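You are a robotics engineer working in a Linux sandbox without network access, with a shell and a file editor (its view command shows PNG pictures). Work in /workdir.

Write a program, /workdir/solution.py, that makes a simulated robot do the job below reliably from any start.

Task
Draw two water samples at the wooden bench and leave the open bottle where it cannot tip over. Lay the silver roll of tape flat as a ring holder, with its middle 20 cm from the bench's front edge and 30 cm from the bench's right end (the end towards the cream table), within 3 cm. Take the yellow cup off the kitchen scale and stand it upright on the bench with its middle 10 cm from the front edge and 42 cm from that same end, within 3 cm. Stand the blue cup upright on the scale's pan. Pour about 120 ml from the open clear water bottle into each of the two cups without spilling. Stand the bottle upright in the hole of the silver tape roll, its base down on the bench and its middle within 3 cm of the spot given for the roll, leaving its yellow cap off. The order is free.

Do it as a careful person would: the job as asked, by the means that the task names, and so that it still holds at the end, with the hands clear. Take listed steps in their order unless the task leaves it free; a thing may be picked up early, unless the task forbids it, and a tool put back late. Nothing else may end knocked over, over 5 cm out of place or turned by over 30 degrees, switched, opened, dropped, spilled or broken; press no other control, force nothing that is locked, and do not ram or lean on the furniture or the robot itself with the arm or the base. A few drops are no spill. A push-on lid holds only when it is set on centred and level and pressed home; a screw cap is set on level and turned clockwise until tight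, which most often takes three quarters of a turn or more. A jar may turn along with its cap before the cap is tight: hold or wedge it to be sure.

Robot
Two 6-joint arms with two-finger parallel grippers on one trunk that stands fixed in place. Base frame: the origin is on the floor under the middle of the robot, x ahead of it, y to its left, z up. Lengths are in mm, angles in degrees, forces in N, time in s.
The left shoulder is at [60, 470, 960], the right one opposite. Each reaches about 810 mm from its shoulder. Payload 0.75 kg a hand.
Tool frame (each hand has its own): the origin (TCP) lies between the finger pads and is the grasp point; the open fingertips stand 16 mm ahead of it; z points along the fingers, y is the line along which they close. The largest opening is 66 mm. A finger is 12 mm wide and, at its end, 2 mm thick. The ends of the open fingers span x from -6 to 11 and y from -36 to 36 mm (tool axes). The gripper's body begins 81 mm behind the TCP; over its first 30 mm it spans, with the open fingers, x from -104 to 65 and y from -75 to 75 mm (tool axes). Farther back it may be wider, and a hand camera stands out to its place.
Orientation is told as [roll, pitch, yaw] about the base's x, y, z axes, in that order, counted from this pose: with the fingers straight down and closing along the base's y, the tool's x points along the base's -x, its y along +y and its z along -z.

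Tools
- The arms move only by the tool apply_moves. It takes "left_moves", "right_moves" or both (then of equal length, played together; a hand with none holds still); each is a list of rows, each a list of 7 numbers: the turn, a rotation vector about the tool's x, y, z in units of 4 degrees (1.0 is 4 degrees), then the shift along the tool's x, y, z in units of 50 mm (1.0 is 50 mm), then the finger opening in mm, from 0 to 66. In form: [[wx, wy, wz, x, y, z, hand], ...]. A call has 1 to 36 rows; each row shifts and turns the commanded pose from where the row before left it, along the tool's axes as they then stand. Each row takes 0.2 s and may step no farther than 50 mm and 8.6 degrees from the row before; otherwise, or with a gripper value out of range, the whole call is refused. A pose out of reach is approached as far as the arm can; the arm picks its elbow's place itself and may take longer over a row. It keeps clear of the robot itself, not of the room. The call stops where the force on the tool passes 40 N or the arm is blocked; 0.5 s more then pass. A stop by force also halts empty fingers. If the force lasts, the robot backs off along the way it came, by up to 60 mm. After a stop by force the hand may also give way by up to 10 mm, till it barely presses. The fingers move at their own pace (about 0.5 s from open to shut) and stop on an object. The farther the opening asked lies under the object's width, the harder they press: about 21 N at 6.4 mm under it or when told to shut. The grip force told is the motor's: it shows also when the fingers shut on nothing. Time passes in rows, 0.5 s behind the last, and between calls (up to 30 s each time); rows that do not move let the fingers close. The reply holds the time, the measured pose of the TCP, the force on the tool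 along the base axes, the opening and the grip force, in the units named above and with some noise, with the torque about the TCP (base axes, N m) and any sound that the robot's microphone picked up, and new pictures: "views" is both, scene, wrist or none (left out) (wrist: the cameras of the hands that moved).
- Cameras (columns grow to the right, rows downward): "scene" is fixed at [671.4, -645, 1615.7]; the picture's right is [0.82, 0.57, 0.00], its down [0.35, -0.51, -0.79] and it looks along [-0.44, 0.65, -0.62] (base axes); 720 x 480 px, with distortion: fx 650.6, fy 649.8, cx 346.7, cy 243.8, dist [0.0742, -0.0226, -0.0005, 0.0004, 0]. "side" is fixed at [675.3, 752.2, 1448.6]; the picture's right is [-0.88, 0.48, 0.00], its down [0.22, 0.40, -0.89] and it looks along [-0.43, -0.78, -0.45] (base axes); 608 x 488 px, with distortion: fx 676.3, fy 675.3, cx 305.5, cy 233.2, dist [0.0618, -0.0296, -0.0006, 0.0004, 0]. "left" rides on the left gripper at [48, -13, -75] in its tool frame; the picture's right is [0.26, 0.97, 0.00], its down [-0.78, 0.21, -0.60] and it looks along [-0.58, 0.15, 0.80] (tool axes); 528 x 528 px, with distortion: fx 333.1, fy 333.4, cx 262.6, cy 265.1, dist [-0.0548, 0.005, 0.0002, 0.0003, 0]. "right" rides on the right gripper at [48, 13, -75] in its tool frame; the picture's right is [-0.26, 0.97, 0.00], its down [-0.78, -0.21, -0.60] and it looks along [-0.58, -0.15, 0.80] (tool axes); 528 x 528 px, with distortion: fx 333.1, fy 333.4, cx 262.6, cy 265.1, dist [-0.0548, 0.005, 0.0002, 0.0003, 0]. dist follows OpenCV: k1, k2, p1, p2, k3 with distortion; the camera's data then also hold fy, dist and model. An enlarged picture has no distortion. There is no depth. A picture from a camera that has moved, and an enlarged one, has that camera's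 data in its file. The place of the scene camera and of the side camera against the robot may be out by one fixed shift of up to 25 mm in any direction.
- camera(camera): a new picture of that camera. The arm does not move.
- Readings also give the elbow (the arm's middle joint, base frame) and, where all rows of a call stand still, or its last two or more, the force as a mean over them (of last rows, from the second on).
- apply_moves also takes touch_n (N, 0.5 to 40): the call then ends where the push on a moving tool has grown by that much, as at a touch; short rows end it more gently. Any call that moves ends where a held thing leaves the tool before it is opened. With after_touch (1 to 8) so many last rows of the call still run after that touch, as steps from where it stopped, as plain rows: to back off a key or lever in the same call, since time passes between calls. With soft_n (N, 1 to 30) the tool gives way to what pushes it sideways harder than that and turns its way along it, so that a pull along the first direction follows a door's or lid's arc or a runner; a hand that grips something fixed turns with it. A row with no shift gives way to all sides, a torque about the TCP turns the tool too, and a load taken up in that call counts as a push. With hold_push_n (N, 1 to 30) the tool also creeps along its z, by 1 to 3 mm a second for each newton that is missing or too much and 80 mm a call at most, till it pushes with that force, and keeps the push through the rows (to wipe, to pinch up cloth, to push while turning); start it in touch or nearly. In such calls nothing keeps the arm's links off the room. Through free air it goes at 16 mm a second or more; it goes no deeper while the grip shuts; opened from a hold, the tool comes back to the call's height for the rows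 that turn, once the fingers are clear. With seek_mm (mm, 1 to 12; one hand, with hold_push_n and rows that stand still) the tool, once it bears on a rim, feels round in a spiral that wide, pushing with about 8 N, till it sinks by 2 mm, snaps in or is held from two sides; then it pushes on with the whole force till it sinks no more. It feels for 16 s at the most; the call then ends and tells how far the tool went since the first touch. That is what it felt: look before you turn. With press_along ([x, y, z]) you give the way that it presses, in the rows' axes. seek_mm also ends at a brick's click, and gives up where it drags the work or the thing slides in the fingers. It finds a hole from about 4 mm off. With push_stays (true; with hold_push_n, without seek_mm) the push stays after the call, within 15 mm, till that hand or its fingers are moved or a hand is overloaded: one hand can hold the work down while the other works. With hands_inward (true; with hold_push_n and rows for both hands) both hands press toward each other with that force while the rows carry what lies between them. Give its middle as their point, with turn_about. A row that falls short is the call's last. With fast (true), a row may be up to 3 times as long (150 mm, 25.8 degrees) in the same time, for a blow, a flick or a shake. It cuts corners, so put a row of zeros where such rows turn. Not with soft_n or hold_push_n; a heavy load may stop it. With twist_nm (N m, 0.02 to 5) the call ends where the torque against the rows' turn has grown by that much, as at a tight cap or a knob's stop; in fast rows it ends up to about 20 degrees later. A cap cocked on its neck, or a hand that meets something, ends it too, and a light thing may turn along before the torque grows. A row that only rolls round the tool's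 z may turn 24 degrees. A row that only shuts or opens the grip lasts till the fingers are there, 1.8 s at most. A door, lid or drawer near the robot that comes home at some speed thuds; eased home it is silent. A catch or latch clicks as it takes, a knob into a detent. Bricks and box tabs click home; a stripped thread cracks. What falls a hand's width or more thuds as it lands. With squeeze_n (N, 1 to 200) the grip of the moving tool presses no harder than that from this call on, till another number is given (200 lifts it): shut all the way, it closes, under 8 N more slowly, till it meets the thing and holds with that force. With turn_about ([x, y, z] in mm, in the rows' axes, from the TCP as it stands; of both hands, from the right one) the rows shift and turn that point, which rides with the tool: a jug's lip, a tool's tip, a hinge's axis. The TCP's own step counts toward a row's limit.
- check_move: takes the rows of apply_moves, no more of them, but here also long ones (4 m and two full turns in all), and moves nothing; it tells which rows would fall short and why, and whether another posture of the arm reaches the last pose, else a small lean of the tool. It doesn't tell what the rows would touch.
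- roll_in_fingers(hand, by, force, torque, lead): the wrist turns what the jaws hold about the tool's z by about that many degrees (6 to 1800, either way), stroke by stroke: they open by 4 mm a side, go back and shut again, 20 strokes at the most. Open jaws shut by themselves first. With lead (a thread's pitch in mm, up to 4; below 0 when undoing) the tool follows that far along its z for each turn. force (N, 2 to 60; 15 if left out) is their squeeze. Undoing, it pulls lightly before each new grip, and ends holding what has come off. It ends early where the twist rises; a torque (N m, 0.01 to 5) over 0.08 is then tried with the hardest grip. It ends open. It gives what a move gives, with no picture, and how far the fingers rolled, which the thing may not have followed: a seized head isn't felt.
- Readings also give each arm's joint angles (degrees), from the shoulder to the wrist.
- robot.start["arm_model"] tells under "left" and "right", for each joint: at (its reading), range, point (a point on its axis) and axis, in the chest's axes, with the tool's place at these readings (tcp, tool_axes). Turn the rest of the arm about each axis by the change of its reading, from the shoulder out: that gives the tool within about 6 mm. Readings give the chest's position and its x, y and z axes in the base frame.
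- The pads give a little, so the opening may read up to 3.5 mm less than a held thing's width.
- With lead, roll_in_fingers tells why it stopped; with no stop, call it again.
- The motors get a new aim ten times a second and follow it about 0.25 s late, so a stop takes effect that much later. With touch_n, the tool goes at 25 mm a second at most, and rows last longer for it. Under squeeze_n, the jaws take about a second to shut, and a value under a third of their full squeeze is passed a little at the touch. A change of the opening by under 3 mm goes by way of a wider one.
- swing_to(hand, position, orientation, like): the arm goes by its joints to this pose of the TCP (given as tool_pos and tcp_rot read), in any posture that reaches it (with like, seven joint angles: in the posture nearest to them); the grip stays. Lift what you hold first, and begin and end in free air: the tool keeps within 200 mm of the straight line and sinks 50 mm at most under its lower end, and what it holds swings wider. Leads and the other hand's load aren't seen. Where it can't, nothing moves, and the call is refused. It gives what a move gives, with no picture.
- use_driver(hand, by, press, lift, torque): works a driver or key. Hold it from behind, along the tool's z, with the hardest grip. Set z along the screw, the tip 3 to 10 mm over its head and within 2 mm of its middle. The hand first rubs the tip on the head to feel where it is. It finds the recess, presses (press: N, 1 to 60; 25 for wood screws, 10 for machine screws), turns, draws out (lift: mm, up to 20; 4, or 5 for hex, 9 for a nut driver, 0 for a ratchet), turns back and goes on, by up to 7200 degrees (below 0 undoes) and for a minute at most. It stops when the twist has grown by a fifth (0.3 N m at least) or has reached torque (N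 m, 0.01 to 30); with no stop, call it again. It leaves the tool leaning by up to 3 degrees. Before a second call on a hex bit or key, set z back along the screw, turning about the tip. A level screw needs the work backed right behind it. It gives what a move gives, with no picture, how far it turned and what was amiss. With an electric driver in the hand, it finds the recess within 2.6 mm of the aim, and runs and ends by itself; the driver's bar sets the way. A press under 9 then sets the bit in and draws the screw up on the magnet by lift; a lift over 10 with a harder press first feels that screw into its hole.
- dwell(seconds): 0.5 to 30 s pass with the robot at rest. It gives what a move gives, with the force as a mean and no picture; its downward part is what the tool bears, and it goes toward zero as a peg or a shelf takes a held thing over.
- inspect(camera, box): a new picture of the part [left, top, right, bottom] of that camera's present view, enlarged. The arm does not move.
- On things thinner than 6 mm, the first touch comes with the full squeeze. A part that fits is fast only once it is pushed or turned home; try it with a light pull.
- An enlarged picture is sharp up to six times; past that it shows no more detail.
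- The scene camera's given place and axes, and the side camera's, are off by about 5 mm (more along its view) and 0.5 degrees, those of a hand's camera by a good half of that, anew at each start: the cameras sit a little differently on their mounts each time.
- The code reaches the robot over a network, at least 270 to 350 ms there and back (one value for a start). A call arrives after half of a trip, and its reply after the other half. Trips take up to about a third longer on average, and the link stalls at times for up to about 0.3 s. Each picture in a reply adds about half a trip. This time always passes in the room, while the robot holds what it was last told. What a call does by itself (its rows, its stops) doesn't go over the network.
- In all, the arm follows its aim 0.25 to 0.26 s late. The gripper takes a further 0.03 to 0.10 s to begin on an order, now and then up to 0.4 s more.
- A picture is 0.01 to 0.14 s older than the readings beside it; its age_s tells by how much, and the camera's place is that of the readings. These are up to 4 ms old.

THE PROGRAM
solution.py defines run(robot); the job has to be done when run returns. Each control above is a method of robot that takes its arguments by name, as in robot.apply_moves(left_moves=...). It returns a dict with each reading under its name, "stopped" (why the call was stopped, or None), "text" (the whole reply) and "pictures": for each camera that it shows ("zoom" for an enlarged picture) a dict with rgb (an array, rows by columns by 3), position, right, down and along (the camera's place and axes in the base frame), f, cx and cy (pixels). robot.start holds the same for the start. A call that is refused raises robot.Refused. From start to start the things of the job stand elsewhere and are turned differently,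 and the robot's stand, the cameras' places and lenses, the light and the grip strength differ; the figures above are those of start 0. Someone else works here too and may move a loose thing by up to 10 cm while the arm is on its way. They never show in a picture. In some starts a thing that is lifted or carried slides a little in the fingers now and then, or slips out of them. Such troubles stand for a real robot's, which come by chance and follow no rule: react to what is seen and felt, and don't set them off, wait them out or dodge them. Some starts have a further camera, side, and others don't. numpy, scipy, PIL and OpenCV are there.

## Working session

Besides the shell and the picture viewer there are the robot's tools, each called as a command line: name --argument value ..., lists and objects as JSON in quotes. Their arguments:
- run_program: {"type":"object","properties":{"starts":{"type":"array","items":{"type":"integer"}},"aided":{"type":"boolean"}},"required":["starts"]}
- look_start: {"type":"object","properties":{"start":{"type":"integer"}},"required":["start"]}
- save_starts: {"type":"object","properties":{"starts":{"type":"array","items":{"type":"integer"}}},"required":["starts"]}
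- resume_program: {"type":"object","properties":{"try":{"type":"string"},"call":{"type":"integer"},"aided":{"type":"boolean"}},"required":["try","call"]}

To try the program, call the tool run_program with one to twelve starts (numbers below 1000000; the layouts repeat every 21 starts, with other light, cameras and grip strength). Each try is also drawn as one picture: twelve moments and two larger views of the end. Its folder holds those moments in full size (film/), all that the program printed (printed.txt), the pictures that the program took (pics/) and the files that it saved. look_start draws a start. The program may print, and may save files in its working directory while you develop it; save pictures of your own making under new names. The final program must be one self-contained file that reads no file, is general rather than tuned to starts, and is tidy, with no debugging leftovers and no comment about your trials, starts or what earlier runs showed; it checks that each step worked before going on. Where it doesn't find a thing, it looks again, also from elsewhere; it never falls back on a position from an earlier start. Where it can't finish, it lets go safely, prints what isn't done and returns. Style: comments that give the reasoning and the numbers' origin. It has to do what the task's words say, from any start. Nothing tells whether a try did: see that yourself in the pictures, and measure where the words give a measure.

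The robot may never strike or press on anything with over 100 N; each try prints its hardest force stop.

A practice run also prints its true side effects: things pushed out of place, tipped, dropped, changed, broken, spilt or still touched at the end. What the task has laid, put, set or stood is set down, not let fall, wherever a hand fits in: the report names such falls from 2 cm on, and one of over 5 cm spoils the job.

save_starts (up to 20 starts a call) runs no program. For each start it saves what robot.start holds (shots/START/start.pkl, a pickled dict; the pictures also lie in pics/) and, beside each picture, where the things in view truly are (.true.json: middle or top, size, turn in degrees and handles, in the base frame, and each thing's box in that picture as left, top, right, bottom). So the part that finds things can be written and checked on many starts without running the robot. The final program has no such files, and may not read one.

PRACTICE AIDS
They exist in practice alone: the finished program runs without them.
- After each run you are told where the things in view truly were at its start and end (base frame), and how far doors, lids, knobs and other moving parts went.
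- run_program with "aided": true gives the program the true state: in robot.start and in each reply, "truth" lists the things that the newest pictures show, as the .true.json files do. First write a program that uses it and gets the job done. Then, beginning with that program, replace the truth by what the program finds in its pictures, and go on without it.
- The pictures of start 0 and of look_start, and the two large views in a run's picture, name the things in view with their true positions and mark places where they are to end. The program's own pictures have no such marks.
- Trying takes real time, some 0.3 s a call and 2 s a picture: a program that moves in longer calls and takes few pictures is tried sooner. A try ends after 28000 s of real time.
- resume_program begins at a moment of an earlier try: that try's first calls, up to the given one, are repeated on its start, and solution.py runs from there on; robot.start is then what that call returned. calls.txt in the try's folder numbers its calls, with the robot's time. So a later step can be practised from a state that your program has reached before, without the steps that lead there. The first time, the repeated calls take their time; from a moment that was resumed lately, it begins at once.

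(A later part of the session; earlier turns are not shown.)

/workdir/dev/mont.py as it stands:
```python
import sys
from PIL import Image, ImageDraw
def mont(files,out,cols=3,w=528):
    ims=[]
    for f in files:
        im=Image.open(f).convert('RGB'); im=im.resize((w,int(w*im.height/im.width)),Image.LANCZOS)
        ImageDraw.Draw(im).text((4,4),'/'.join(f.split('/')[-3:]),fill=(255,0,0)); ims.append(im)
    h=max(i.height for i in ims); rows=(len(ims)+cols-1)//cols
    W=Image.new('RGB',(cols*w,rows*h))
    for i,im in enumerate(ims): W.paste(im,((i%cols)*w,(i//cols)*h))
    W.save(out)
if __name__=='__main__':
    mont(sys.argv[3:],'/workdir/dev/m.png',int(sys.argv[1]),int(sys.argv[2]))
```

```bash
cd /workdir; cat runs/020_start66/printed.txt | cut -c1-150; sed -n '/>> pour yellow/,$p' runs/020_start66/log.txt | cut -c1-250 | sed -n 1,150p
```

```text
The yellow cup holds 118 ml.
Going back a step: the bottle has come down on something.
Going back a step: stopped in row 14 (right hand): the force on the tool passed its limit at 40 N (the readings are from after the stop); the commande
Going back a step: stopped in row 5 (right hand): the force on the tool passed its limit at 48 N (the readings are from after the stop); the commanded
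Going back a step: stopped in row 6 (right hand): the force on the tool passed its limit at 40 N (the readings are from after the stop); the commanded
Going back a step: stopped in row 5 (right hand): the force on the tool passed its limit at 40 N (the readings are from after the stop); the commanded
Going back a step: stopped in row 7 (right hand): the force on the tool passed its limit at 42 N (the readings are from after the stop); the commanded
Going back a step: the roll is not where it was.
Going back a step: stopped in row 5 (right hand): the force on the tool passed its limit at 43 N (the readings are from after the stop); the commanded
Going back a step: stopped in row 1 (right hand): the force on the tool passed its limit at 42 N (the readings are from after the stop); the commanded
Going back a step: stopped in row 18 (right hand): the force on the tool passed its limit at 40 N (the readings are from after the stop); the commande
Stopped: there were too many mishaps.
Not done: lay the roll at its spot; stand the yellow cup at its spot; stand the blue cup on the scale; fill the blue cup; stand the bottle in the roll
 32    92s >> pour yellow
 32    92s >> release right
 32    92s >> reach_round_bottle
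 33    99s   move right [ 366. -299. 1162.]y8d87 err[ 0.4 -0.5 -1.3] 0.5deg q[ 30  -1  71  -3 106  -3] F9
 36   110s   swing right [ 404. -129. 1206.]y35d4 err[1.9 0.1 1.5] 0.3deg q[ 52 -13 112  74 -18 -71] F12
 37   114s   move right [ 404. -129. 1027.]y35d4 err[ 1.9  2.4 -0.8] 0.5deg q[ 52   4 133  23 -45 -14] F7
 39   114s   fit [right,scene] seen tape,yellow,blue,scale  
 39   114s   search bottle 0.55 [492.  -67.5 900. ]
 39   114s   fit [right,scene] seen bottle bottle=[492.6 -68.7 900. ] 
 40   119s   move right [ 434. -110. 1014.]y35d4 err[ 1.4 -0.8  0. ] 0.1deg q[ 50  11 126  20 -45 -12] F13
 42   119s   fit [right,scene] seen tape,yellow,blue,scale  
 42   119s   search bottle 0.68 [492.7 -68.6 900. ]
 42   119s   fit [right,scene] seen bottle bottle=[492.  -69.3 900. ] 
 43   125s   move right [ 461.  -91. 1002.]y35d4 err[-1.2  0.3 -1.2] 0.2deg q[ 49  17 119  19 -43 -11] F13
 45   125s   fit [right,scene] seen yellow,blue,scale  
 45   125s   search bottle 0.68 [492.1 -69.3 900. ]
 45   125s   fit [right,scene] seen bottle bottle=[492.1 -69.3 900. ] 
 46   130s   move right [ 461.  -91. 1002.]y35d4 err[2.4 0.3 0.7] 0.2deg q[ 49  18 118  18 -44 -11] F12
 47   132s   move right [ 472.  -83. 1002.]y35d4 err[-2.4 -0.4  0. ] 0.4deg q[ 48  19 115  18 -43 -11] F13
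 48   135s   move right [ 492.  -69. 1002.]y35d4 err[ 0.4  0.4 -0.3] 0.3deg q[ 48  22 110  18 -40 -11] F15
 49   138s   grip right 0 -> 58.7
 49   138s   plan_pour -> 50.29
 50   143s   move left [ 375.  109. 1100.]y-50d85 err[-1.   1.5 -3.1] 0.9deg q[ 48  24  50  -1 101  -4] F24
 52   143s   fit [left,scene] seen blue,bottle,scale  bottle@[99.9 -1.4  5.2] foot[494.7 -73.4 901.5] lean0.6
 52   143s   search yellow 0.52 [451.3  67.8 918. ]
 52   143s   fit [left,scene] seen yellow yellow=[451.6  67.1 918. ] 
 53   143s   fit [left] seen scale scale=[453.6  66.6 900. ] 
 53   143s   weigh -> 45
 54   149s   move right [ 495.  -72. 1016.]y35d4 err[ 0.2 -0.5  0.8] 0.3deg q[ 47  21 109  18 -38 -12] F16
 56   149s   fit [right,scene] seen tape,yellow,blue,bottle,scale  bottle@[99.9 -1.2  9.8] foot[498.2 -72.3 915. ] lean0.6
 56   149s   route -> [[ 495.  -73. 1036.]y34d4,[ 523.  -40. 1036.]y42d4,[ 550.   -8. 1036.]y50d4,[ 550.   -8. 1036.]y50d4]
 57   156s   move right [ 550.   -8. 1036.]y50d4 err[-1.2  1.8  1.1] 0.3deg q[ 42  32  85 -25 -25  25] F22
 60   156s   fit [left,right,scene] seen tape,yellow,blue,bottle,scale  bottle@[100.8  -1.8   8.6] foot[550.7  -8.  937.7] lean0.5
 61   162s   move right [ 550.   -7. 1036.]y50d4 err[-2.1 -1.   0.6] 0.3deg q[ 42  32  85 -25 -25  25] F5
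 62   167s   move right [ 550.   -7. 1036.]y50d4 err[0.9 2.5 0.3] 0.4deg q[ 42  32  85 -25 -26 -37] F1
 65   167s   fit [left,right,scene] seen yellow,bottle,scale  bottle@[101.7   2.6   7.5] foot[616.4 -60.1 979.5] lean59.8
 66   174s   move right [ 550.   -7. 1038.]y50d4 err[2.9 5.4 0. ] 0.5deg q[ 41  32  85 -24 -26 -39] F8
 67   175s   move right [ 550.   -7. 1038.]y50d4 err[-0.9 -0.1 -0.8] 0.2deg q[ 41  32  85 -26 -25 -38] F14
 68   179s   roll -13.62 q [ 41.3  31.6  84.7 -25.3 -24.9 -52.3] [ 550.5   -8.  1040.7]
 70   179s   fit [left,right] seen bottle,yellow  bottle@[101.4   2.4   8.3] foot[ 628.6  -66.6 1011.9] lean75.4
 71   179s   fit [left] seen scale scale=[454.2  66.2 900. ] 
 71   179s   weigh -> 45
 72   185s   roll -3.0 q [ 41.2  31.4  84.5 -25.8 -24.8 -54.8] [ 551.3   -8.  1042.7]
 74   185s   fit [left,right] seen bottle,yellow  bottle@[101.5   2.5   8.3] foot[ 630.7  -67.9 1020. ] lean78.5
 75   185s   fit [left] seen scale scale=[454.3  66.  900. ] 
 75   185s   weigh -> 66
 76   190s   roll -3.0 q [ 41.2  31.2  84.4 -25.5 -24.8 -58. ] [ 551.6   -8.6 1045.2]
 78   190s   fit [left,right] seen bottle,yellow  bottle@[101.5   2.4   8.3] foot[ 632.   -68.6 1028.1] lean81.5
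 79   190s   fit [left] seen scale scale=[454.3  66.  900. ] 
 79   190s   weigh -> 114
 80   195s   roll -0.98 q [ 41.2  31.1  84.3 -25.7 -25.3 -58.8] [ 551.4   -8.1 1048.6]
 82   195s   fit [left,right] seen bottle,yellow  bottle@[101.5   2.4   8.3] foot[ 632.1  -68.  1033.3] lean82.7
 83   195s   fit [left] seen scale scale=[454.2  66.  900. ] 
 83   195s   weigh -> 141
 84   200s   roll -0.37 q [ 41.2  31.   84.3 -25.4 -25.2 -59.5] [ 551.9   -8.8 1050.1]
 86   200s   fit [left,right] seen bottle,yellow  bottle@[101.5   2.4   8.3] foot[ 632.4  -68.5 1035.6] lean83.1
 87   200s   fit [left] seen scale scale=[454.2  66.  900. ] 
 87   200s   weigh -> 157
 88   205s   roll -0.0 q [ 41.2  30.9  84.3 -25.4 -25.3 -59.5] [ 552.1   -9.  1051.4]
 90   205s   fit [left,right] seen bottle,yellow  bottle@[101.5   2.4   8.3] foot[ 632.5  -68.6 1037. ] lean83.1
 91   205s   fit [left] seen scale scale=[454.2  66.  900. ] 
 91   205s   weigh -> 158
 92   210s   roll -0.26 q [ 41.2  30.8  84.4 -25.1 -25.3 -60. ] [ 552.    -9.2 1052.8]
 94   210s   fit [left,right] seen bottle,yellow  bottle@[101.5   2.4   8.4] foot[ 632.7  -69.3 1038.7] lean83.5
 95   210s   fit [left] seen scale scale=[454.2  66.  900. ] 
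 95   210s   weigh -> 161
 96   219s   roll 83.48 q [ 41.3  30.7  84.3 -25.6 -25.   23.3] [ 550.8   -9.  1054. ]
 97   219s   fit [left] seen scale scale=[454.2  66.1 900. ] 
 97   219s   weigh -> 163
 97   219s >> holster
 97   219s   best_yaw -> 34.24
 98   225s   move left [ 323.  -84. 1045.]y-40d40 err[-1.5  3.  -1. ] 0.5deg q[ 72  24  72 -36  45  47] F19
 98   225s   route -> [[ 551.   -9. 1062.]y50d3,[ 500. -108. 1062.]y42d3,[ 449. -206. 1062.]y34d4,[ 449. -206. 1062.]y34d4]
 99   231s   move right [ 449. -206. 1062.]y34d4 err[-0.7 -1.   0.9] 0.2deg q[ 35  -4 133  -1 -36   2] F16
102   231s   fit [left,right,scene] seen tape,bottle,bench  bottle@[97.2 -5.  18.7] foot[ 460.2 -207.1  963.3] lean3.6
103   238s   move right [ 441. -207. 1059.]y34d7 err[-2.8 -0.5  0.3] 0.6deg q[ 36  -6 133   0 -32   3] F15
104   239s   move right [ 441. -207. 1059.]y34d7 err[-0.6  1.7 -0.9] 0.4deg q[ 36  -6 133   0 -32   4] F15
105   241s   move right [ 441. -207. 1059.]y34d7 err[ 1.6  0.7 -0.4] 0.4deg q[ 36  -6 133   0 -31   3] F14
106   243s   move right [ 441. -207. 1059.]y34d7 err[0.7 0.1 1.3] 0.2deg q[ 36  -5 133   0 -32   4] F11
107   245s   move right [ 441. -207. 1059.]y34d7 err[-1.   0.2  0.5] 0.3deg q[ 36  -6 133   0 -31   3] F16
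108   248s   move right [ 441. -207. 1029.]y34d7 err[-14.2   0.2   1. ] 2.3deg q[ 36  -2 135   0 -39   3] F14
111   248s   fit [left,right,scene] seen tape,bottle  bottle@[95.7 -3.9 17.4] foot[ 450.3 -203.8  944.1] lean0.2
111   248s >> lower bottle [ 448.2 -205.5  900. ]
112   256s   move right [ 440. -209. 1000.]y34d5 err[-3.2 -0.2 -1.4] 0.3deg q[ 36   4 138   0 -49   4] F17
113   258s   move right [ 440. -209.  995.]y34d5 err[-9.1 -1.9 -1.4] 1.8deg q[ 36   4 138   1 -50   4] F26
114   260s   move right [ 440. -211.  995.]y34d4 err[-11.5   0.   -0.3] 1.9deg q[ 36   5 139   1 -53   4] F30
114   260s MISHAP right the bottle has come down on something
114   260s >> recover right
115   262s   move right [ 441. -212. 1022.]y33d5 err[-1.5  0.5  0.6] 0.4deg q[ 36   0 137   1 -44   3] F16
117   262s   fit [right,scene] seen  MISSED ['bottle']  
117   262s   fit [right,scene] seen  MISSED ['bottle'] bottle=[ 448.6 -208.   927.1] 
117   262s   search bottle 0.19 [ 508.6 -175.5  900. ]
117   262s >> holster
117   262s   best_yaw -> 34.26
118   270s   move left [ 371.  -48. 1045.]y-60d40 err[-3.3 -0.7 -0.9] 0.9deg q[59 19 80  0 31 -5] F23
119   273s   move right [ 442. -210. 1057.]y34d4 err[ 2.6 -0.9 -0.5] 0.5deg q[ 36  -4 135   2 -37   2] F16
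121   273s   fit [right,scene] seen blue,scale MISSED ['tape', 'bottle']  
121   273s   fit [right,scene] seen blue,bottle,scale  bottle@[115.6   7.6 -23.7] foot[ 410.6 -204.2  966.5] lean18.4
121   273s   route -> [[ 435. -195. 1102.]y36d1,[ 439. -199. 1102.]y36d-8,[ 443. -203. 1102.]y37d-16,[ 443. -203. 1078.]y37d-16]
122   283s   move right [ 443. -203. 1078.]y37d-16 err[ 5.9  0.4 -2. ] 1.2deg q[ 33   7 138  -3 -67  -2] F8
125   283s   fit [left,right,scene] seen blue,scale MISSED ['tape', 'yellow', 'bottle']  
125   283s   fit [left,right,scene] seen blue,bottle MISSED ['tape', 'yellow']  bottle@[123.9   9.5 -36.3] foot[ 448.7 -211.5  948.4] lean3.2
125   283s   search tape 0.20 [ 418.6 -224.4  900. ]
125   283s   search yellow 0.08 [526.8 113.5 918. ]
126   306s   move right [ 449. -204. 1090.]y36d-19 err[ 3.2  0.9 -0.7] 0.6deg q[ 33   8 137  -3 -70  -2] F13
127   307s   move right [ 449. -204. 1090.]y36d-19 err[-3.  -0.9  1.2] 0.6deg q[ 33   7 137  -3 -70  -2] F14
128   309s   move right [ 449. -204. 1090.]y36d-19 err[ 3.7  0.6 -0.4] 0.7deg q[ 32   8 137  -4 -70  -2] F3
129   311s   move right [ 449. -204. 1090.]y36d-19 err[ 1.8  0.7 -0.6] 0.6deg q[ 33   8 137  -4 -71  -2] F16
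130   313s   move right [ 449. -204. 1090.]y36d-19 err[-0.2 -0.2 -0.8] 0.1deg q[ 32   7 137  -4 -70  -2] F16
131   316s   move right [ 449. -204. 1060.]y36d-19 err[-16.2  -1.6   4.3] 2.7deg q[ 32  12 138  -4 -77  -2] F15
134   316s   fit [left,right,scene] seen blue,scale MISSED ['tape', 'bottle']  
134   316s   fit [left,right,scene] seen blue,scale MISSED ['tape', 'bottle']  
134   316s   search tape 0.21 [ 418.6 -224.4  900. ]
134   316s   fit [left,right,scene] seen  MISSED ['tape'] tape=[ 418.6 -224.4  900. ] 
134   316s   fit [left,right,scene] seen  MISSED ['bottle'] bottle=[ 457.7 -202.2  939.2] 
134   316s   search bottle 0.18 [ 507.7 -184.7  900. ]
134   316s >> lower bottle [ 456.1 -204.4  900. ]
135   336s   move right [ 449. -204. 1039.]y36d-19 err[-33.2  -5.    9.5] 5.3deg q[ 33  14 138  -3 -82  -2] F35
136   340s STOPPED stopped in row 14 (right hand): the force on the tool passed its limit at 40 N (the readings are from after the stop); the commanded pose is now the measured one
136   340s MISHAP right stopped in row 14 (right hand): the force on the tool passed its limit at 40 N (the readings are from after the stop); the commanded pose is now the measured one
136   340s >> recover right
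137   342s   move right [ 443. -210. 1089.]y36d-19 err[-5.4  0.4  0.7] 1.1deg q[ 32   6 139  -4 -72  -2] F16
139   342s   fit [right,scene] seen blue,bottle,scale  bottle@[125.9   4.9 -36.7] foot[ 456.8 -218.7  967.8] lean4.1
139   342s >> holster
139   342s   best_yaw -> 33.82
140   350s   move left [ 436.  -30. 1045.]y-80d40 err[ 0.3  1.2 -0.4] 0.6deg q[ 52  28  68  37  47 -53] F21
140   350s   route -> [[ 445. -216. 1100.]y35d-20,[ 449. -210. 1100.]y35d-19,[ 453. -205. 1100.]y35d-18,[ 453. -205. 1091.]y35d-18]
141   352s   move right [ 453. -205. 1091.]y35d-18 err[-4.9  0.2 -0.5] 0.7deg q[ 34   7 137  -2 -68   0] F5
144   352s   fit [left,right,scene] seen blue,bottle,scale,bench MISSED ['tape']  bottle@[124.3   3.4 -41.2] foot[ 441.  -224.4  973.5] lean2.9
144   352s   search tape 0.31 [ 416.5 -232.5  900. ]
144   352s   fit [left,right,scene] seen tape tape=[ 418.1 -224.6  900. ] 
145   366s   move right [ 413. -226. 1091.]y35d-21 err[-5.2 -0.3  1.8] 1.0deg q[ 36   6 143   0 -78   1] F16
146   368s   move right [ 413. -226. 1091.]y35d-21 err[ 1.2  0.2 -0.4] 0.4deg q[ 36   6 143   0 -77   2] F4
146   368s >> put bottle [bench,[260,160]]
146   368s   best_yaw -> 17.27
146   368s   route -> [[ 413. -226. 1090.]y34d-21,[ 456. -279. 1090.]y26d-21,[ 499. -332. 1090.]y18d-21,[ 499. -332. 1047.]y18d-21]
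147   373s   move right [ 499. -332. 1047.]y18d-21 err[-2.3 -0.3  0.9] 0.3deg q[ 18  19 138  -2 -85   2] F7
149   373s   fit [right,scene] seen tape,blue,bottle,scale  bottle@[125.3   6.3 -41.5] foot[ 501.2 -330.8  913.2] lean1.5
150   378s   move right [ 499. -331. 1048.]y19d-20 err[-1.4 -1.7 -0. ] 0.6deg q[ 18  18 138  -1 -84   1] F16
150   378s >> lower bottle [ 503.9 -331.9  900. ]
151   380s   move right [ 499. -331. 1035.]y18d-20 err[-3.1  0.5  1.6] 0.4deg q[ 18  21 138  -1 -86   0] F8
152   383s   move right [ 499. -331. 1030.]y18d-20 err[-4.7  1.2  1.5] 1.0deg q[ 19  22 138  -1 -88   0] F8
153   385s   move right [ 498. -329. 1030.]y18d-21 err[-4.7 -0.5  0.5] 0.8deg q[ 19  22 138  -1 -90   0] F12
153   385s >> release right
154   387s   grip right 66.0 -> 65.9
155   390s   move right [ 460. -342. 1030.]y18d-21 err[-6.4  0.4  2.8] 1.1deg q[ 19  18 146  -1 -94   0] F15
156   392s   move right [ 403. -361. 1055.]y18d-21 err[-4.7 -0.1  2.5] 1.4deg q[ 18   6 158  -1 -93   0] F16
157   394s   grip right 66.0 -> 65.9
159   394s   fit [right,scene] seen tape,blue,scale  
159   394s   search bottle 0.30 [ 493.3 -336.9  900. ]
```

```bash
cd /workdir; ls runs/020_start55 runs/020_start55/ov | head -150 | tr '\n' ' '; python3 dev/mont.py 3 520 runs/020_start55/ov/10[4569]_*.jpg runs/020_start55/ov/11[01]_*.jpg
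```

```text
runs/020_start55: calls.pkl calls.txt film film.png log.txt ov pics printed.txt solution.py  runs/020_start55/ov: 000_left.jpg 000_right.jpg 000_scene.jpg 002_right.jpg 004_left.jpg 007_right.jpg 010_scene.jpg 011_right.jpg 013_scene.jpg 014_right.jpg 019_scene.jpg 020_right.jpg 022_scene.jpg 023_right.jpg 030_scene.jpg 031_right.jpg 037_scene.jpg 038_right.jpg 040_scene.jpg 041_right.jpg 043_scene.jpg 044_right.jpg 052_scene.jpg 053_left.jpg 054_left.jpg 055_left.jpg 056_left.jpg 058_left.jpg 059_left.jpg 061_scene.jpg 062_right.jpg 064_scene.jpg 065_left.jpg 066_right.jpg 068_scene.jpg 069_left.jpg 070_right.jpg 073_left.jpg 074_right.jpg 075_left.jpg 077_left.jpg 078_right.jpg 079_left.jpg 081_left.jpg 082_right.jpg 083_left.jpg 085_left.jpg 086_right.jpg 087_left.jpg 089_left.jpg 090_right.jpg 091_left.jpg 093_left.jpg 094_right.jpg 095_left.jpg 097_left.jpg 098_right.jpg 099_left.jpg 101_left.jpg 104_scene.jpg 105_left.jpg 106_right.jpg 109_scene.jpg 110_left.jpg 111_right.jpg 115_scene.jpg 116_right.jpg 119_scene.jpg 120_left.jpg 121_right.jpg 128_scene.jpg 129_left.jpg 130_right.jpg 135_scene.jpg 136_right.jpg 139_scene.jpg 140_left.jpg 141_right.jpg 144_scene.jpg 145_left.jpg 146_right.jpg 150_scene.jpg 151_left.jpg 153_scene.jpg 154_left.jpg 163_scene.jpg 164_left.jpg 166_scene.jpg 167_left.jpg 175_scene.jpg 176_left.jpg 178_scene.jpg 179_left.jpg 181_scene.jpg 182_left.jpg 190_scene.jpg 191_left.jpg 193_scene.jpg 194_left.jpg 202_scene.jpg 203_left.jpg 205_scene.jpg 206_left.jpg 207_left.jpg 211_scene.jpg 212_right.jpg 214_scene.jpg 215_left.jpg 216_right.jpg 220_scene.jpg 221_left.jpg 222_right.jpg 225_left.jpg 226_right.jpg 227_scene.jpg 228_left.jpg 229_right.jpg 230_left.jpg 232_left.jpg 233_right.jpg 234_scene.jpg 235_left.jpg 236_right.jpg 237_left.jpg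 239_left.jpg 240_right.jpg 241_scene.jpg 242_left.jpg 243_right.jpg 244_left.jpg 246_left.jpg 247_right.jpg 248_scene.jpg 249_left.jpg 250_right.jpg 251_left.jpg 253_left.jpg 256_scene.jpg 
```

View /workdir/dev/m.png

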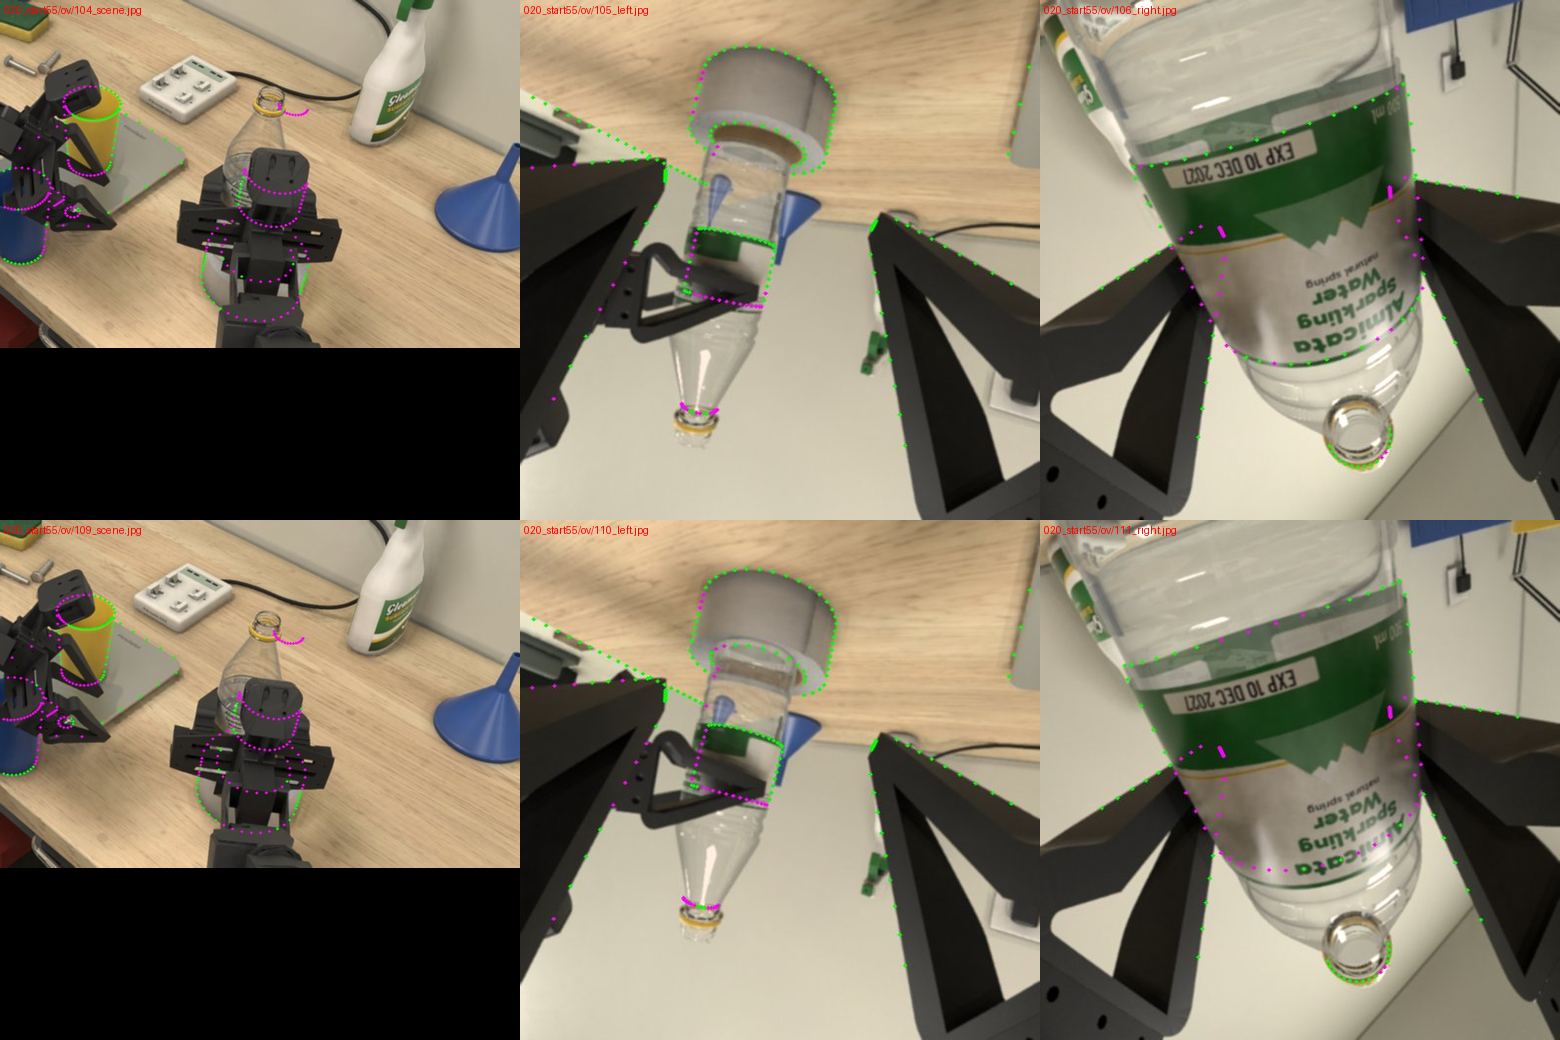

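```bash
cd /workdir; sed -n 60,136p runs/020_start55/log.txt | cut -c1-200 | grep -E "bottle|roll"; python3 dev/mont.py 3 520 runs/020_start55/ov/06[45689]_*.jpg runs/020_start55/ov/070_*.jpg  runs/020_start55/ov/062_*.jpg runs/020_start55/ov/09[78]_*.jpg
```

```text
 31    90s >> reach_round_bottle
 38   114s   search bottle 0.33 [496.4 -56.4 900. ]
 38   114s   fit [right,scene] seen bottle bottle=[496.2 -56.3 900. ] 
 41   122s   search bottle 0.45 [493.6 -56.2 900. ]
 41   122s   fit [right,scene] seen bottle bottle=[495.7 -55.7 900. ] 
 44   128s   search bottle 0.45 [495.8 -55.8 900. ]
 44   128s   fit [right,scene] seen bottle bottle=[495.8 -55.2 900. ] 
 53   147s   fit [left,scene] seen tape,blue,bottle,scale  bottle@[97.7 -8.   2.3] foot[498.4 -65.4 905.8] lean2.7
 58   155s   fit [left] seen bottle MISSED ['yellow', 'scale']  bottle@[98.  -7.9  3.2] foot[499.4 -63.8 905.3] lean2.8
 58   155s   fit [left] seen yellow,bottle,scale  bottle@[98.1 -8.3  3.2] foot[523.6 -95.5 888.6] lean4.9
 62   161s   fit [right,scene] seen tape,yellow,blue,scale MISSED ['bottle']  
 62   161s   fit [right,scene] seen  MISSED ['bottle'] bottle=[524.7 -93.1 917.7] 
 62   161s   search bottle 0.22 [532.2 -35.6 900. ]
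 62   161s   fit [right,scene] seen  MISSED ['bottle'] bottle=[532.2 -35.6 900. ] 
 66   172s   fit [left,right,scene] seen yellow,blue,scale MISSED ['bottle']  
 66   172s   fit [left,right,scene] seen  MISSED ['bottle'] bottle=[533.9   1.2 924.7] 
 66   172s   search bottle 0.19 [558.9  58.7 900. ]
 70   185s   fit [left,right,scene] seen yellow,blue,scale MISSED ['bottle']  
 70   185s   fit [left,right,scene] seen bottle bottle=[597.8 -51.3 968.3] bottle@[100.   -0.6  11.1] foot[597.8 -51.3 968.3] lean58.2
 72   197s   roll -14.04 q [ 47.   27.7  89.    3.7 -22.9 -79.8] [ 535.5   -0.  1034.6]
 74   197s   fit [left,right] seen bottle,yellow  bottle@[100.2  -0.6  10.5] foot[ 606.4  -63.9 1010.9] lean75.6
 76   202s   roll -3.0 q [ 47.   27.5  89.1   3.9 -22.5 -83.4] [ 534.7   -0.5 1035.5]
 78   202s   fit [left,right] seen bottle,yellow  bottle@[100.2  -0.7  10.2] foot[ 606.3  -64.2 1017.2] lean79.1
 80   208s   roll -3.0 q [ 47.   27.4  89.1   4.2 -22.5 -86.3] [ 533.8    0.5 1037.7]
 82   208s   fit [left,right] seen bottle,yellow  bottle@[100.3  -0.6   9.9] foot[ 606.8  -64.5 1023.7] lean81.9
 84   213s   roll -2.83 q [ 47.   27.2  89.1   4.3 -22.8 -89.3] [ 533.3    1.  1040.4]
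 86   213s   fit [left,right] seen bottle,yellow  bottle@[100.4  -0.5   9.8] foot[ 606.2  -64.  1032.4] lean85.0
 88   218s   roll -1.85 q [ 47.   27.1  89.2   4.3 -22.8 -91.2] [ 532.1    1.6 1042.6]
 90   218s   fit [left,right] seen bottle,yellow  bottle@[100.4  -0.5   9.7] foot[ 605.7  -63.5 1037.5] lean86.8
 92   222s   roll -0.29 q [ 47.   27.   89.1   4.3 -22.8 -91.5] [ 531.5    2.7 1044.5]
 94   222s   fit [left,right] seen bottle,yellow  bottle@[100.4  -0.5   9.6] foot[ 605.2  -62.8 1040.2] lean87.1
 96   227s   roll -0.17 q [ 47.   26.9  89.1   4.3 -22.8 -91.7] [ 530.3    3.2 1046.2]
 98   227s   fit [left,right] seen bottle,yellow  bottle@[100.4  -0.5   9.5] foot[ 604.4  -62.5 1042. ] lean87.3
```

View /workdir/dev/m.png

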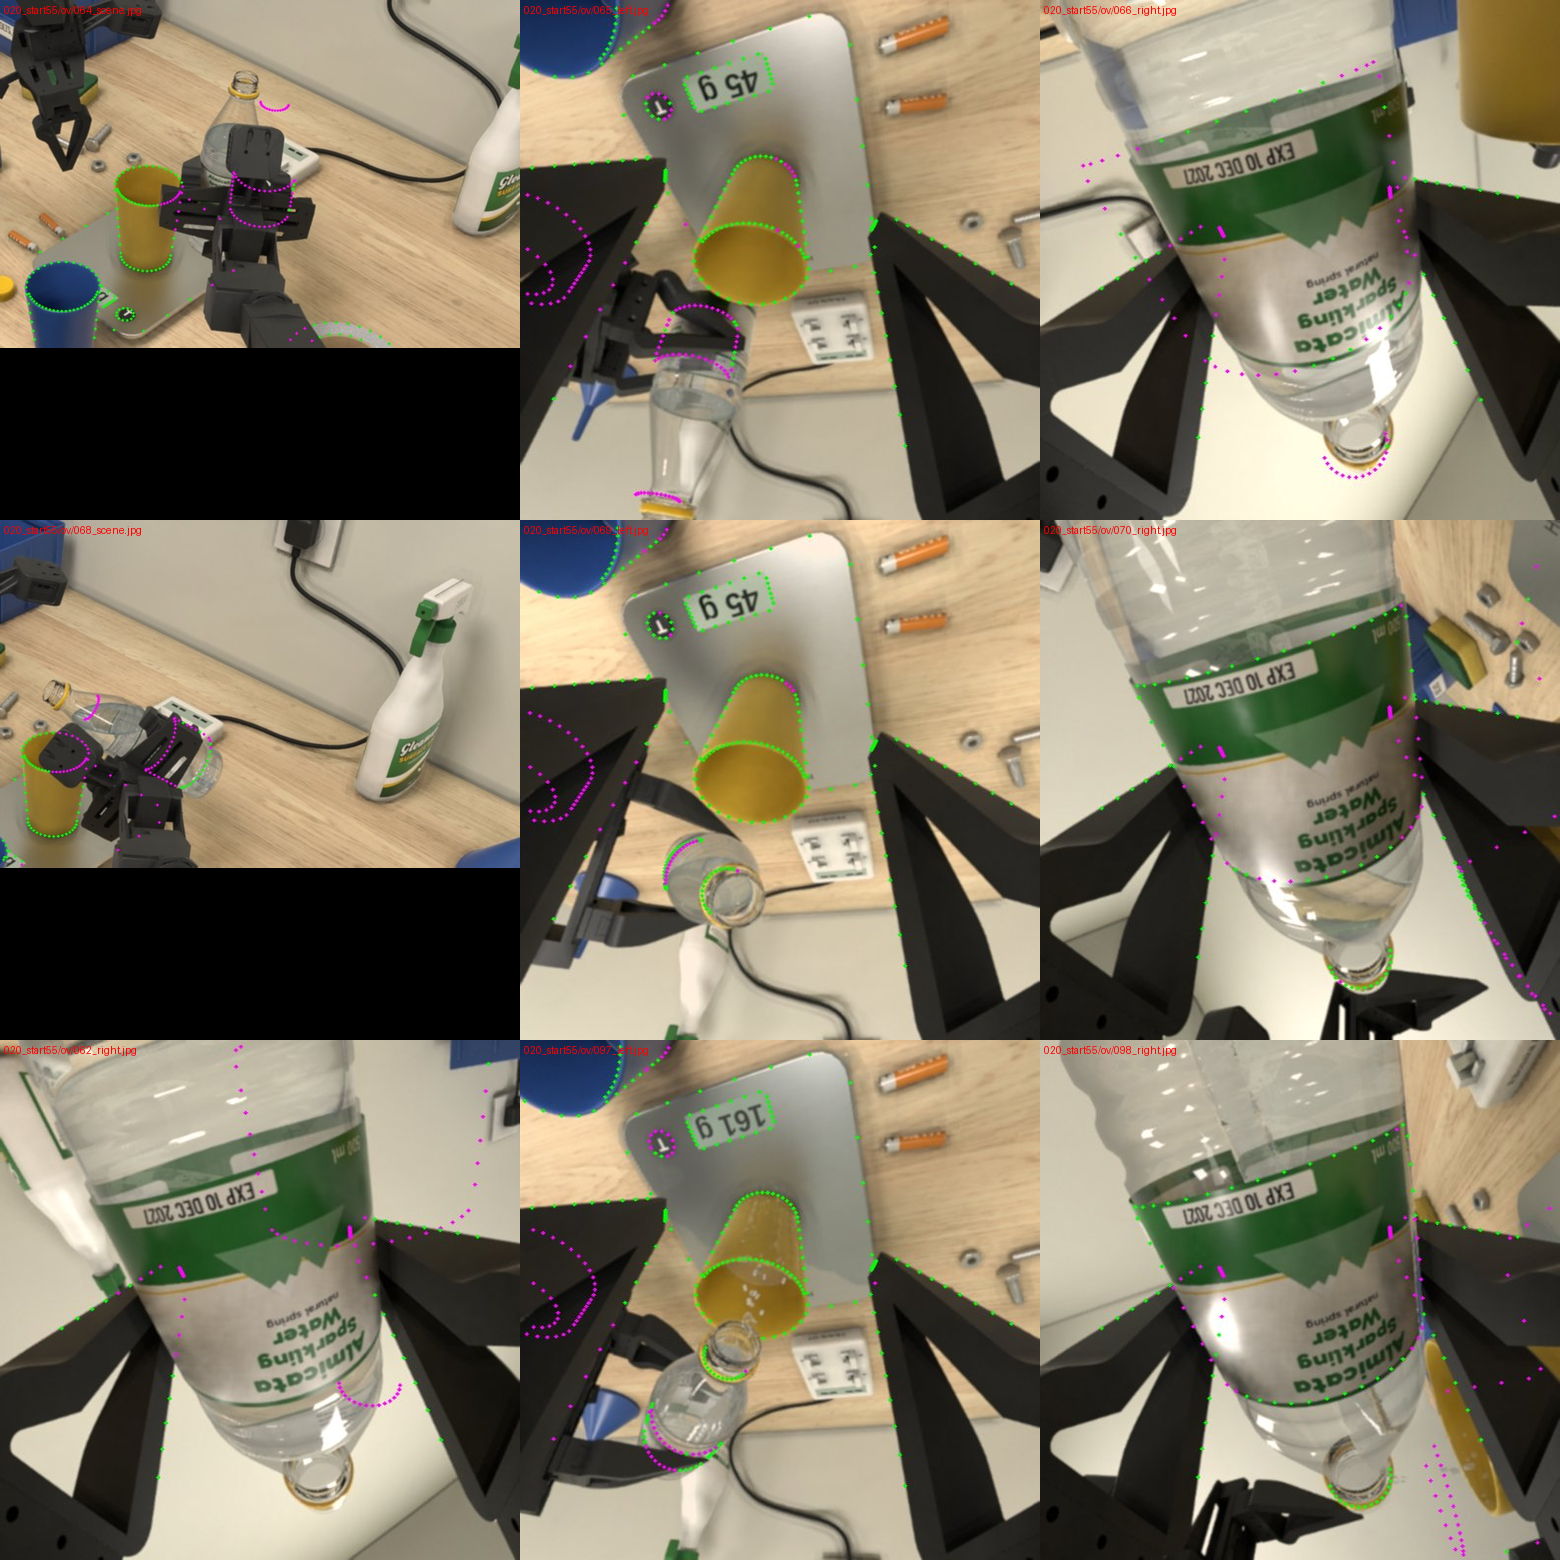

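```bash
cd /workdir; sed -n 1,100p runs/020_start55/log.txt | cut -c1-220; python3 dev/mont.py 3 520 runs/020_start55/ov/05[234568]_*.jpg runs/020_start55/ov/04[34]_*.jpg runs/020_start55/ov/059_*.jpg
```

```text
  0     0s >> survey
  0     0s   fit [left] seen fingers  
  0     0s   fit [right] seen fingers  
  0     0s   search yellow 0.71 [463.  90. 918.]
  0     0s   fit [scene] seen yellow yellow=[453.4  79.5 918. ] 
  0     0s   search scale 0.36 [451.4  77.5 900. ]
  0     0s   fit [scene] seen scale scale=[453.5  73.9 900. ] 
  0     0s   search blue 0.65 [292.  39. 900.]
  0     0s   fit [scene] seen blue blue=[288.3  36.6 900. ] 
  0     0s   search tape 0.86 [ 331. -189.  900.]
  0     0s   fit [scene] seen tape tape=[ 329.7 -188.3  900. ] 
  1    10s   swing right [ 330. -330. 1190.]y45d88 err[-0.4  2.4 -3.4] 0.5deg q[ 28  -7  71   1 113 -18] F18
  2    10s   fit [right] seen tape  
  2    10s   search bottle 0.50 [496. -54. 900.]
  2    10s   fit [right] seen bottle bottle=[497.7 -52.6 900. ] 
  3    17s   swing left [ 340.  270. 1190.]y-45d88 err[ 0.5 -2.9 -2.8] 0.4deg q[ 36   1  62   0 114  -9] F20
  4    17s   fit [left] seen yellow,bottle,scale  
  6    29s   swing right [ 360. -380. 1190.]y-120d88 err[-1.3  0.8 -1.2] 0.8deg q[ 15  -2  68  -2 117 135] F16
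  7    29s   fit [right] seen   
  7    29s   search bench 0.33 [ 258. -492.  900.]
  7    29s   fit [right] seen bench bench=[ 252.5 -486.1  900. ] 
  7    29s >> put tape [bench,[200.00,300.00]]
  7    29s >> release right
  7    29s >> straddle tape [ 439.7 -177.9  900. ]
  7    29s   plan_pinch -> [-1,88,48.62]
  9    43s   move right [ 354. -208. 1026.]y49d88 err[-0.9  0.1 -2.1] 0.4deg q[39  5 90  0 83 -9] F5
 11    43s   fit [right,scene] seen yellow,blue,bottle,scale  
 11    43s   search tape 0.77 [ 320.2 -177.1  900. ]
 11    43s   fit [right,scene] seen tape tape=[ 324.3 -175.8  900. ] 
 12    49s   move right [ 360. -207.  976.]y49d88 err[-1.6 -0.5 -2.2] 0.6deg q[ 38   7  97   1  74 -10] F7
 14    49s   fit [right,scene] seen yellow,blue,bottle,scale  
 14    49s   search tape 0.71 [ 324.6 -175.7  900. ]
 14    49s   fit [right,scene] seen tape tape=[ 324.8 -175.7  900. ] 
 15    55s   grip right 48.0 -> 47.9
 16    57s   move right [ 361. -207.  934.]y49d88 err[ 0.5 -0.1 -0.3] 0.3deg q[ 38  10 103   1  67 -10] F5
 17    59s   grip right 0 -> 16.9
 17    59s   best_yaw -> 37.06
 18    62s   move right [ 361. -207.  950.]y57d88 err[-1.   1.5 -3. ] 0.5deg q[ 38   8 101   1  69 -10] F11
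 20    62s   fit [right,scene] seen tape,yellow,blue,scale MISSED ['bottle']  tape@[ 2.1 46.6 34.9] foot[ 324.5 -175.8  918.7] lean1.3
 20    62s   search bottle 0.13 [498.  -50.5 900. ]
 20    62s   route -> [[ 360. -206.  954.]y49d88,[ 417. -211.  954.]y45d88,[ 474. -216.  954.]y39d89,[ 474. -216.  951.]y39d89]
 21    71s   move right [ 474. -216.  951.]y39d89 err[-0.1 -0.1 -1.3] 0.3deg q[29 25 75  1 79 -7] F3
 23    71s   fit [right,scene] seen tape,yellow,blue,scale MISSED ['bottle']  tape@[ 2.3 45.8 39.8] foot[ 447.6 -182.4  915.7] lean1.3
 23    71s   search bottle 0.12 [498.1 -54.3 900. ]
 24    78s   move right [ 473. -217.  955.]y49d87 err[-0.7 -0.6 -1.2] 0.5deg q[29 24 77  1 77 -8] F22
 24    78s >> lower tape [ 445.  -180.8  900. ]
 25    80s   move right [ 473. -217.  942.]y49d87 err[-1.1 -0.1 -3. ] 0.1deg q[29 25 78  1 75 -8] F4
 26    82s   move right [ 473. -217.  937.]y49d87 err[-0.6 -0.1 -0.5] 0.2deg q[29 25 79  1 74 -8] F5
 26    82s >> release right
 27    85s   grip right 48.0 -> 48.1
 28    88s   move right [ 472. -219. 1028.]y47d87 err[-1.4  1.4 -6.3] 0.7deg q[29 22 64  1 90 -7] F8
 29    90s   grip right 66.0 -> 65.9
 31    90s   fit [right,scene] seen yellow,blue,scale MISSED ['bottle']  
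 31    90s   search bottle 0.34 [495.6 -54.3 900. ]
 31    90s   fit [right,scene] seen bottle bottle=[498.9 -50.9 900. ] 
 31    90s   search tape 0.49 [ 438.2 -175.5  900. ]
 31    90s   fit [right,scene] seen tape tape=[ 442.2 -180.4  900. ] 
 31    90s >> pour yellow
 31    90s >> release right
 31    90s >> reach_round_bottle
 32   100s   move right [ 365. -281. 1161.]y39d86 err[-1.   0.2 -2.2] 0.7deg q[ 29   0  71   1 106  -7] F10
 35   110s   swing right [ 403. -102. 1206.]y28d4 err[ 2.  -0.2  1. ] 0.6deg q[ 56  -7 107  84 -31 -80] F15
 36   114s   move right [ 403. -102. 1027.]y28d4 err[-1.5  0.7 -0.1] 0.3deg q[ 56   8 126  44 -48 -31] F7
 38   114s   fit [right,scene] seen yellow,blue,scale MISSED ['tape']  
 38   114s   search tape 0.43 [ 445.  -185.3  900. ]
 38   114s   fit [right,scene] seen tape tape=[ 445.4 -184.9  900. ] 
 38   114s   search bottle 0.33 [496.4 -56.4 900. ]
 38   114s   fit [right,scene] seen bottle bottle=[496.2 -56.3 900. ] 
 39   122s   move right [ 432.  -90. 1014.]y28d4 err[ 2.  -0.3 -1.4] 0.4deg q[ 54  13 122  40 -47 -28] F12
 41   122s   fit [right,scene] seen tape,yellow,blue,scale  
 41   122s   search bottle 0.45 [493.6 -56.2 900. ]
 41   122s   fit [right,scene] seen bottle bottle=[495.7 -55.7 900. ] 
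 42   128s   move right [ 462.  -73. 1002.]y28d4 err[ 0.3 -0.   0.3] 0.2deg q[ 52  19 115  37 -46 -26] F13
 44   128s   fit [right,scene] seen tape,yellow,blue,scale  
 44   128s   search bottle 0.45 [495.8 -55.8 900. ]
 44   128s   fit [right,scene] seen bottle bottle=[495.8 -55.2 900. ] 
 45   133s   move right [ 474.  -67. 1002.]y28d4 err[-1.5  0.6  0.4] 0.5deg q[ 51  21 112  36 -44 -27] F14
 46   134s   move right [ 474.  -67. 1002.]y28d4 err[-0.4 -1.1  0.9] 0.4deg q[ 51  21 112  37 -44 -28] F11
 47   136s   move right [ 474.  -67. 1002.]y28d4 err[0.4 0.5 0.5] 0.2deg q[ 51  21 112  37 -44 -27] F16
 48   139s   move right [ 496.  -55. 1002.]y28d4 err[-3.6  1.3 -0. ] 0.7deg q[ 50  24 106  36 -42 -28] F14
 49   140s   move right [ 496.  -55. 1002.]y28d4 err[-0.3 -0.2  0.5] 0.3deg q[ 50  24 106  37 -42 -29] F12
 50   142s   grip right 0 -> 57.2
 50   142s   plan_pour -> 43.48
 51   147s   move left [ 369.  122. 1100.]y-50d85 err[-0.3  1.1 -2. ] 0.6deg q[46 18 61  1 94 -4] F20
 53   147s   fit [left,scene] seen tape,blue,bottle,scale  bottle@[97.7 -8.   2.3] foot[498.4 -65.4 905.8] lean2.7
 53   147s   search yellow 0.46 [442.6  86.1 918. ]
 53   147s   fit [left,scene] seen yellow yellow=[440.2  84.1 918. ] 
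 54   147s   fit [left] seen  MISSED ['scale'] scale=[445.1  84.  900. ] 
 55   147s   fit [left] seen  MISSED ['scale'] scale=[445.1  84.  900. ] 
 56   147s   fit [left] seen  MISSED ['scale'] scale=[445.1  84.  900. ] 
 57   155s   move left [ 357.  114. 1100.]y-30d85 err[-4.1  2.  -4.2] 1.5deg q[49 17 61 -1 93 17] F19
 58   155s   fit [left] seen bottle MISSED ['yellow', 'scale']  bottle@[98.  -7.9  3.2] foot[499.4 -63.8 905.3] lean2.8
 58   155s   fit [left] seen yellow,bottle,scale  bottle@[98.1 -8.3  3.2] foot[523.6 -95.5 888.6] lean4.9
 59   155s   fit [left] seen scale scale=[441.9  81.3 900. ] 
 59   155s   weigh -> 45
 60   161s   move right [ 520.  -82. 1020.]y24d4 err[-1.3 -0.8 -0.3] 0.4deg q[ 49  21 105  40 -38 -33] F14
 62   161s   fit [right,scene] seen tape,yellow,blue,scale MISSED ['bottle']  
 62   161s   fit [right,scene] seen  MISSED ['bottle'] bottle=[524.7 -93.1 917.7] 
 62   161s   search bottle 0.22 [532.2 -35.6 900. ]
 62   161s   fit [right,scene] seen  MISSED ['bottle'] bottle=[532.2 -35.6 900. ] 
```

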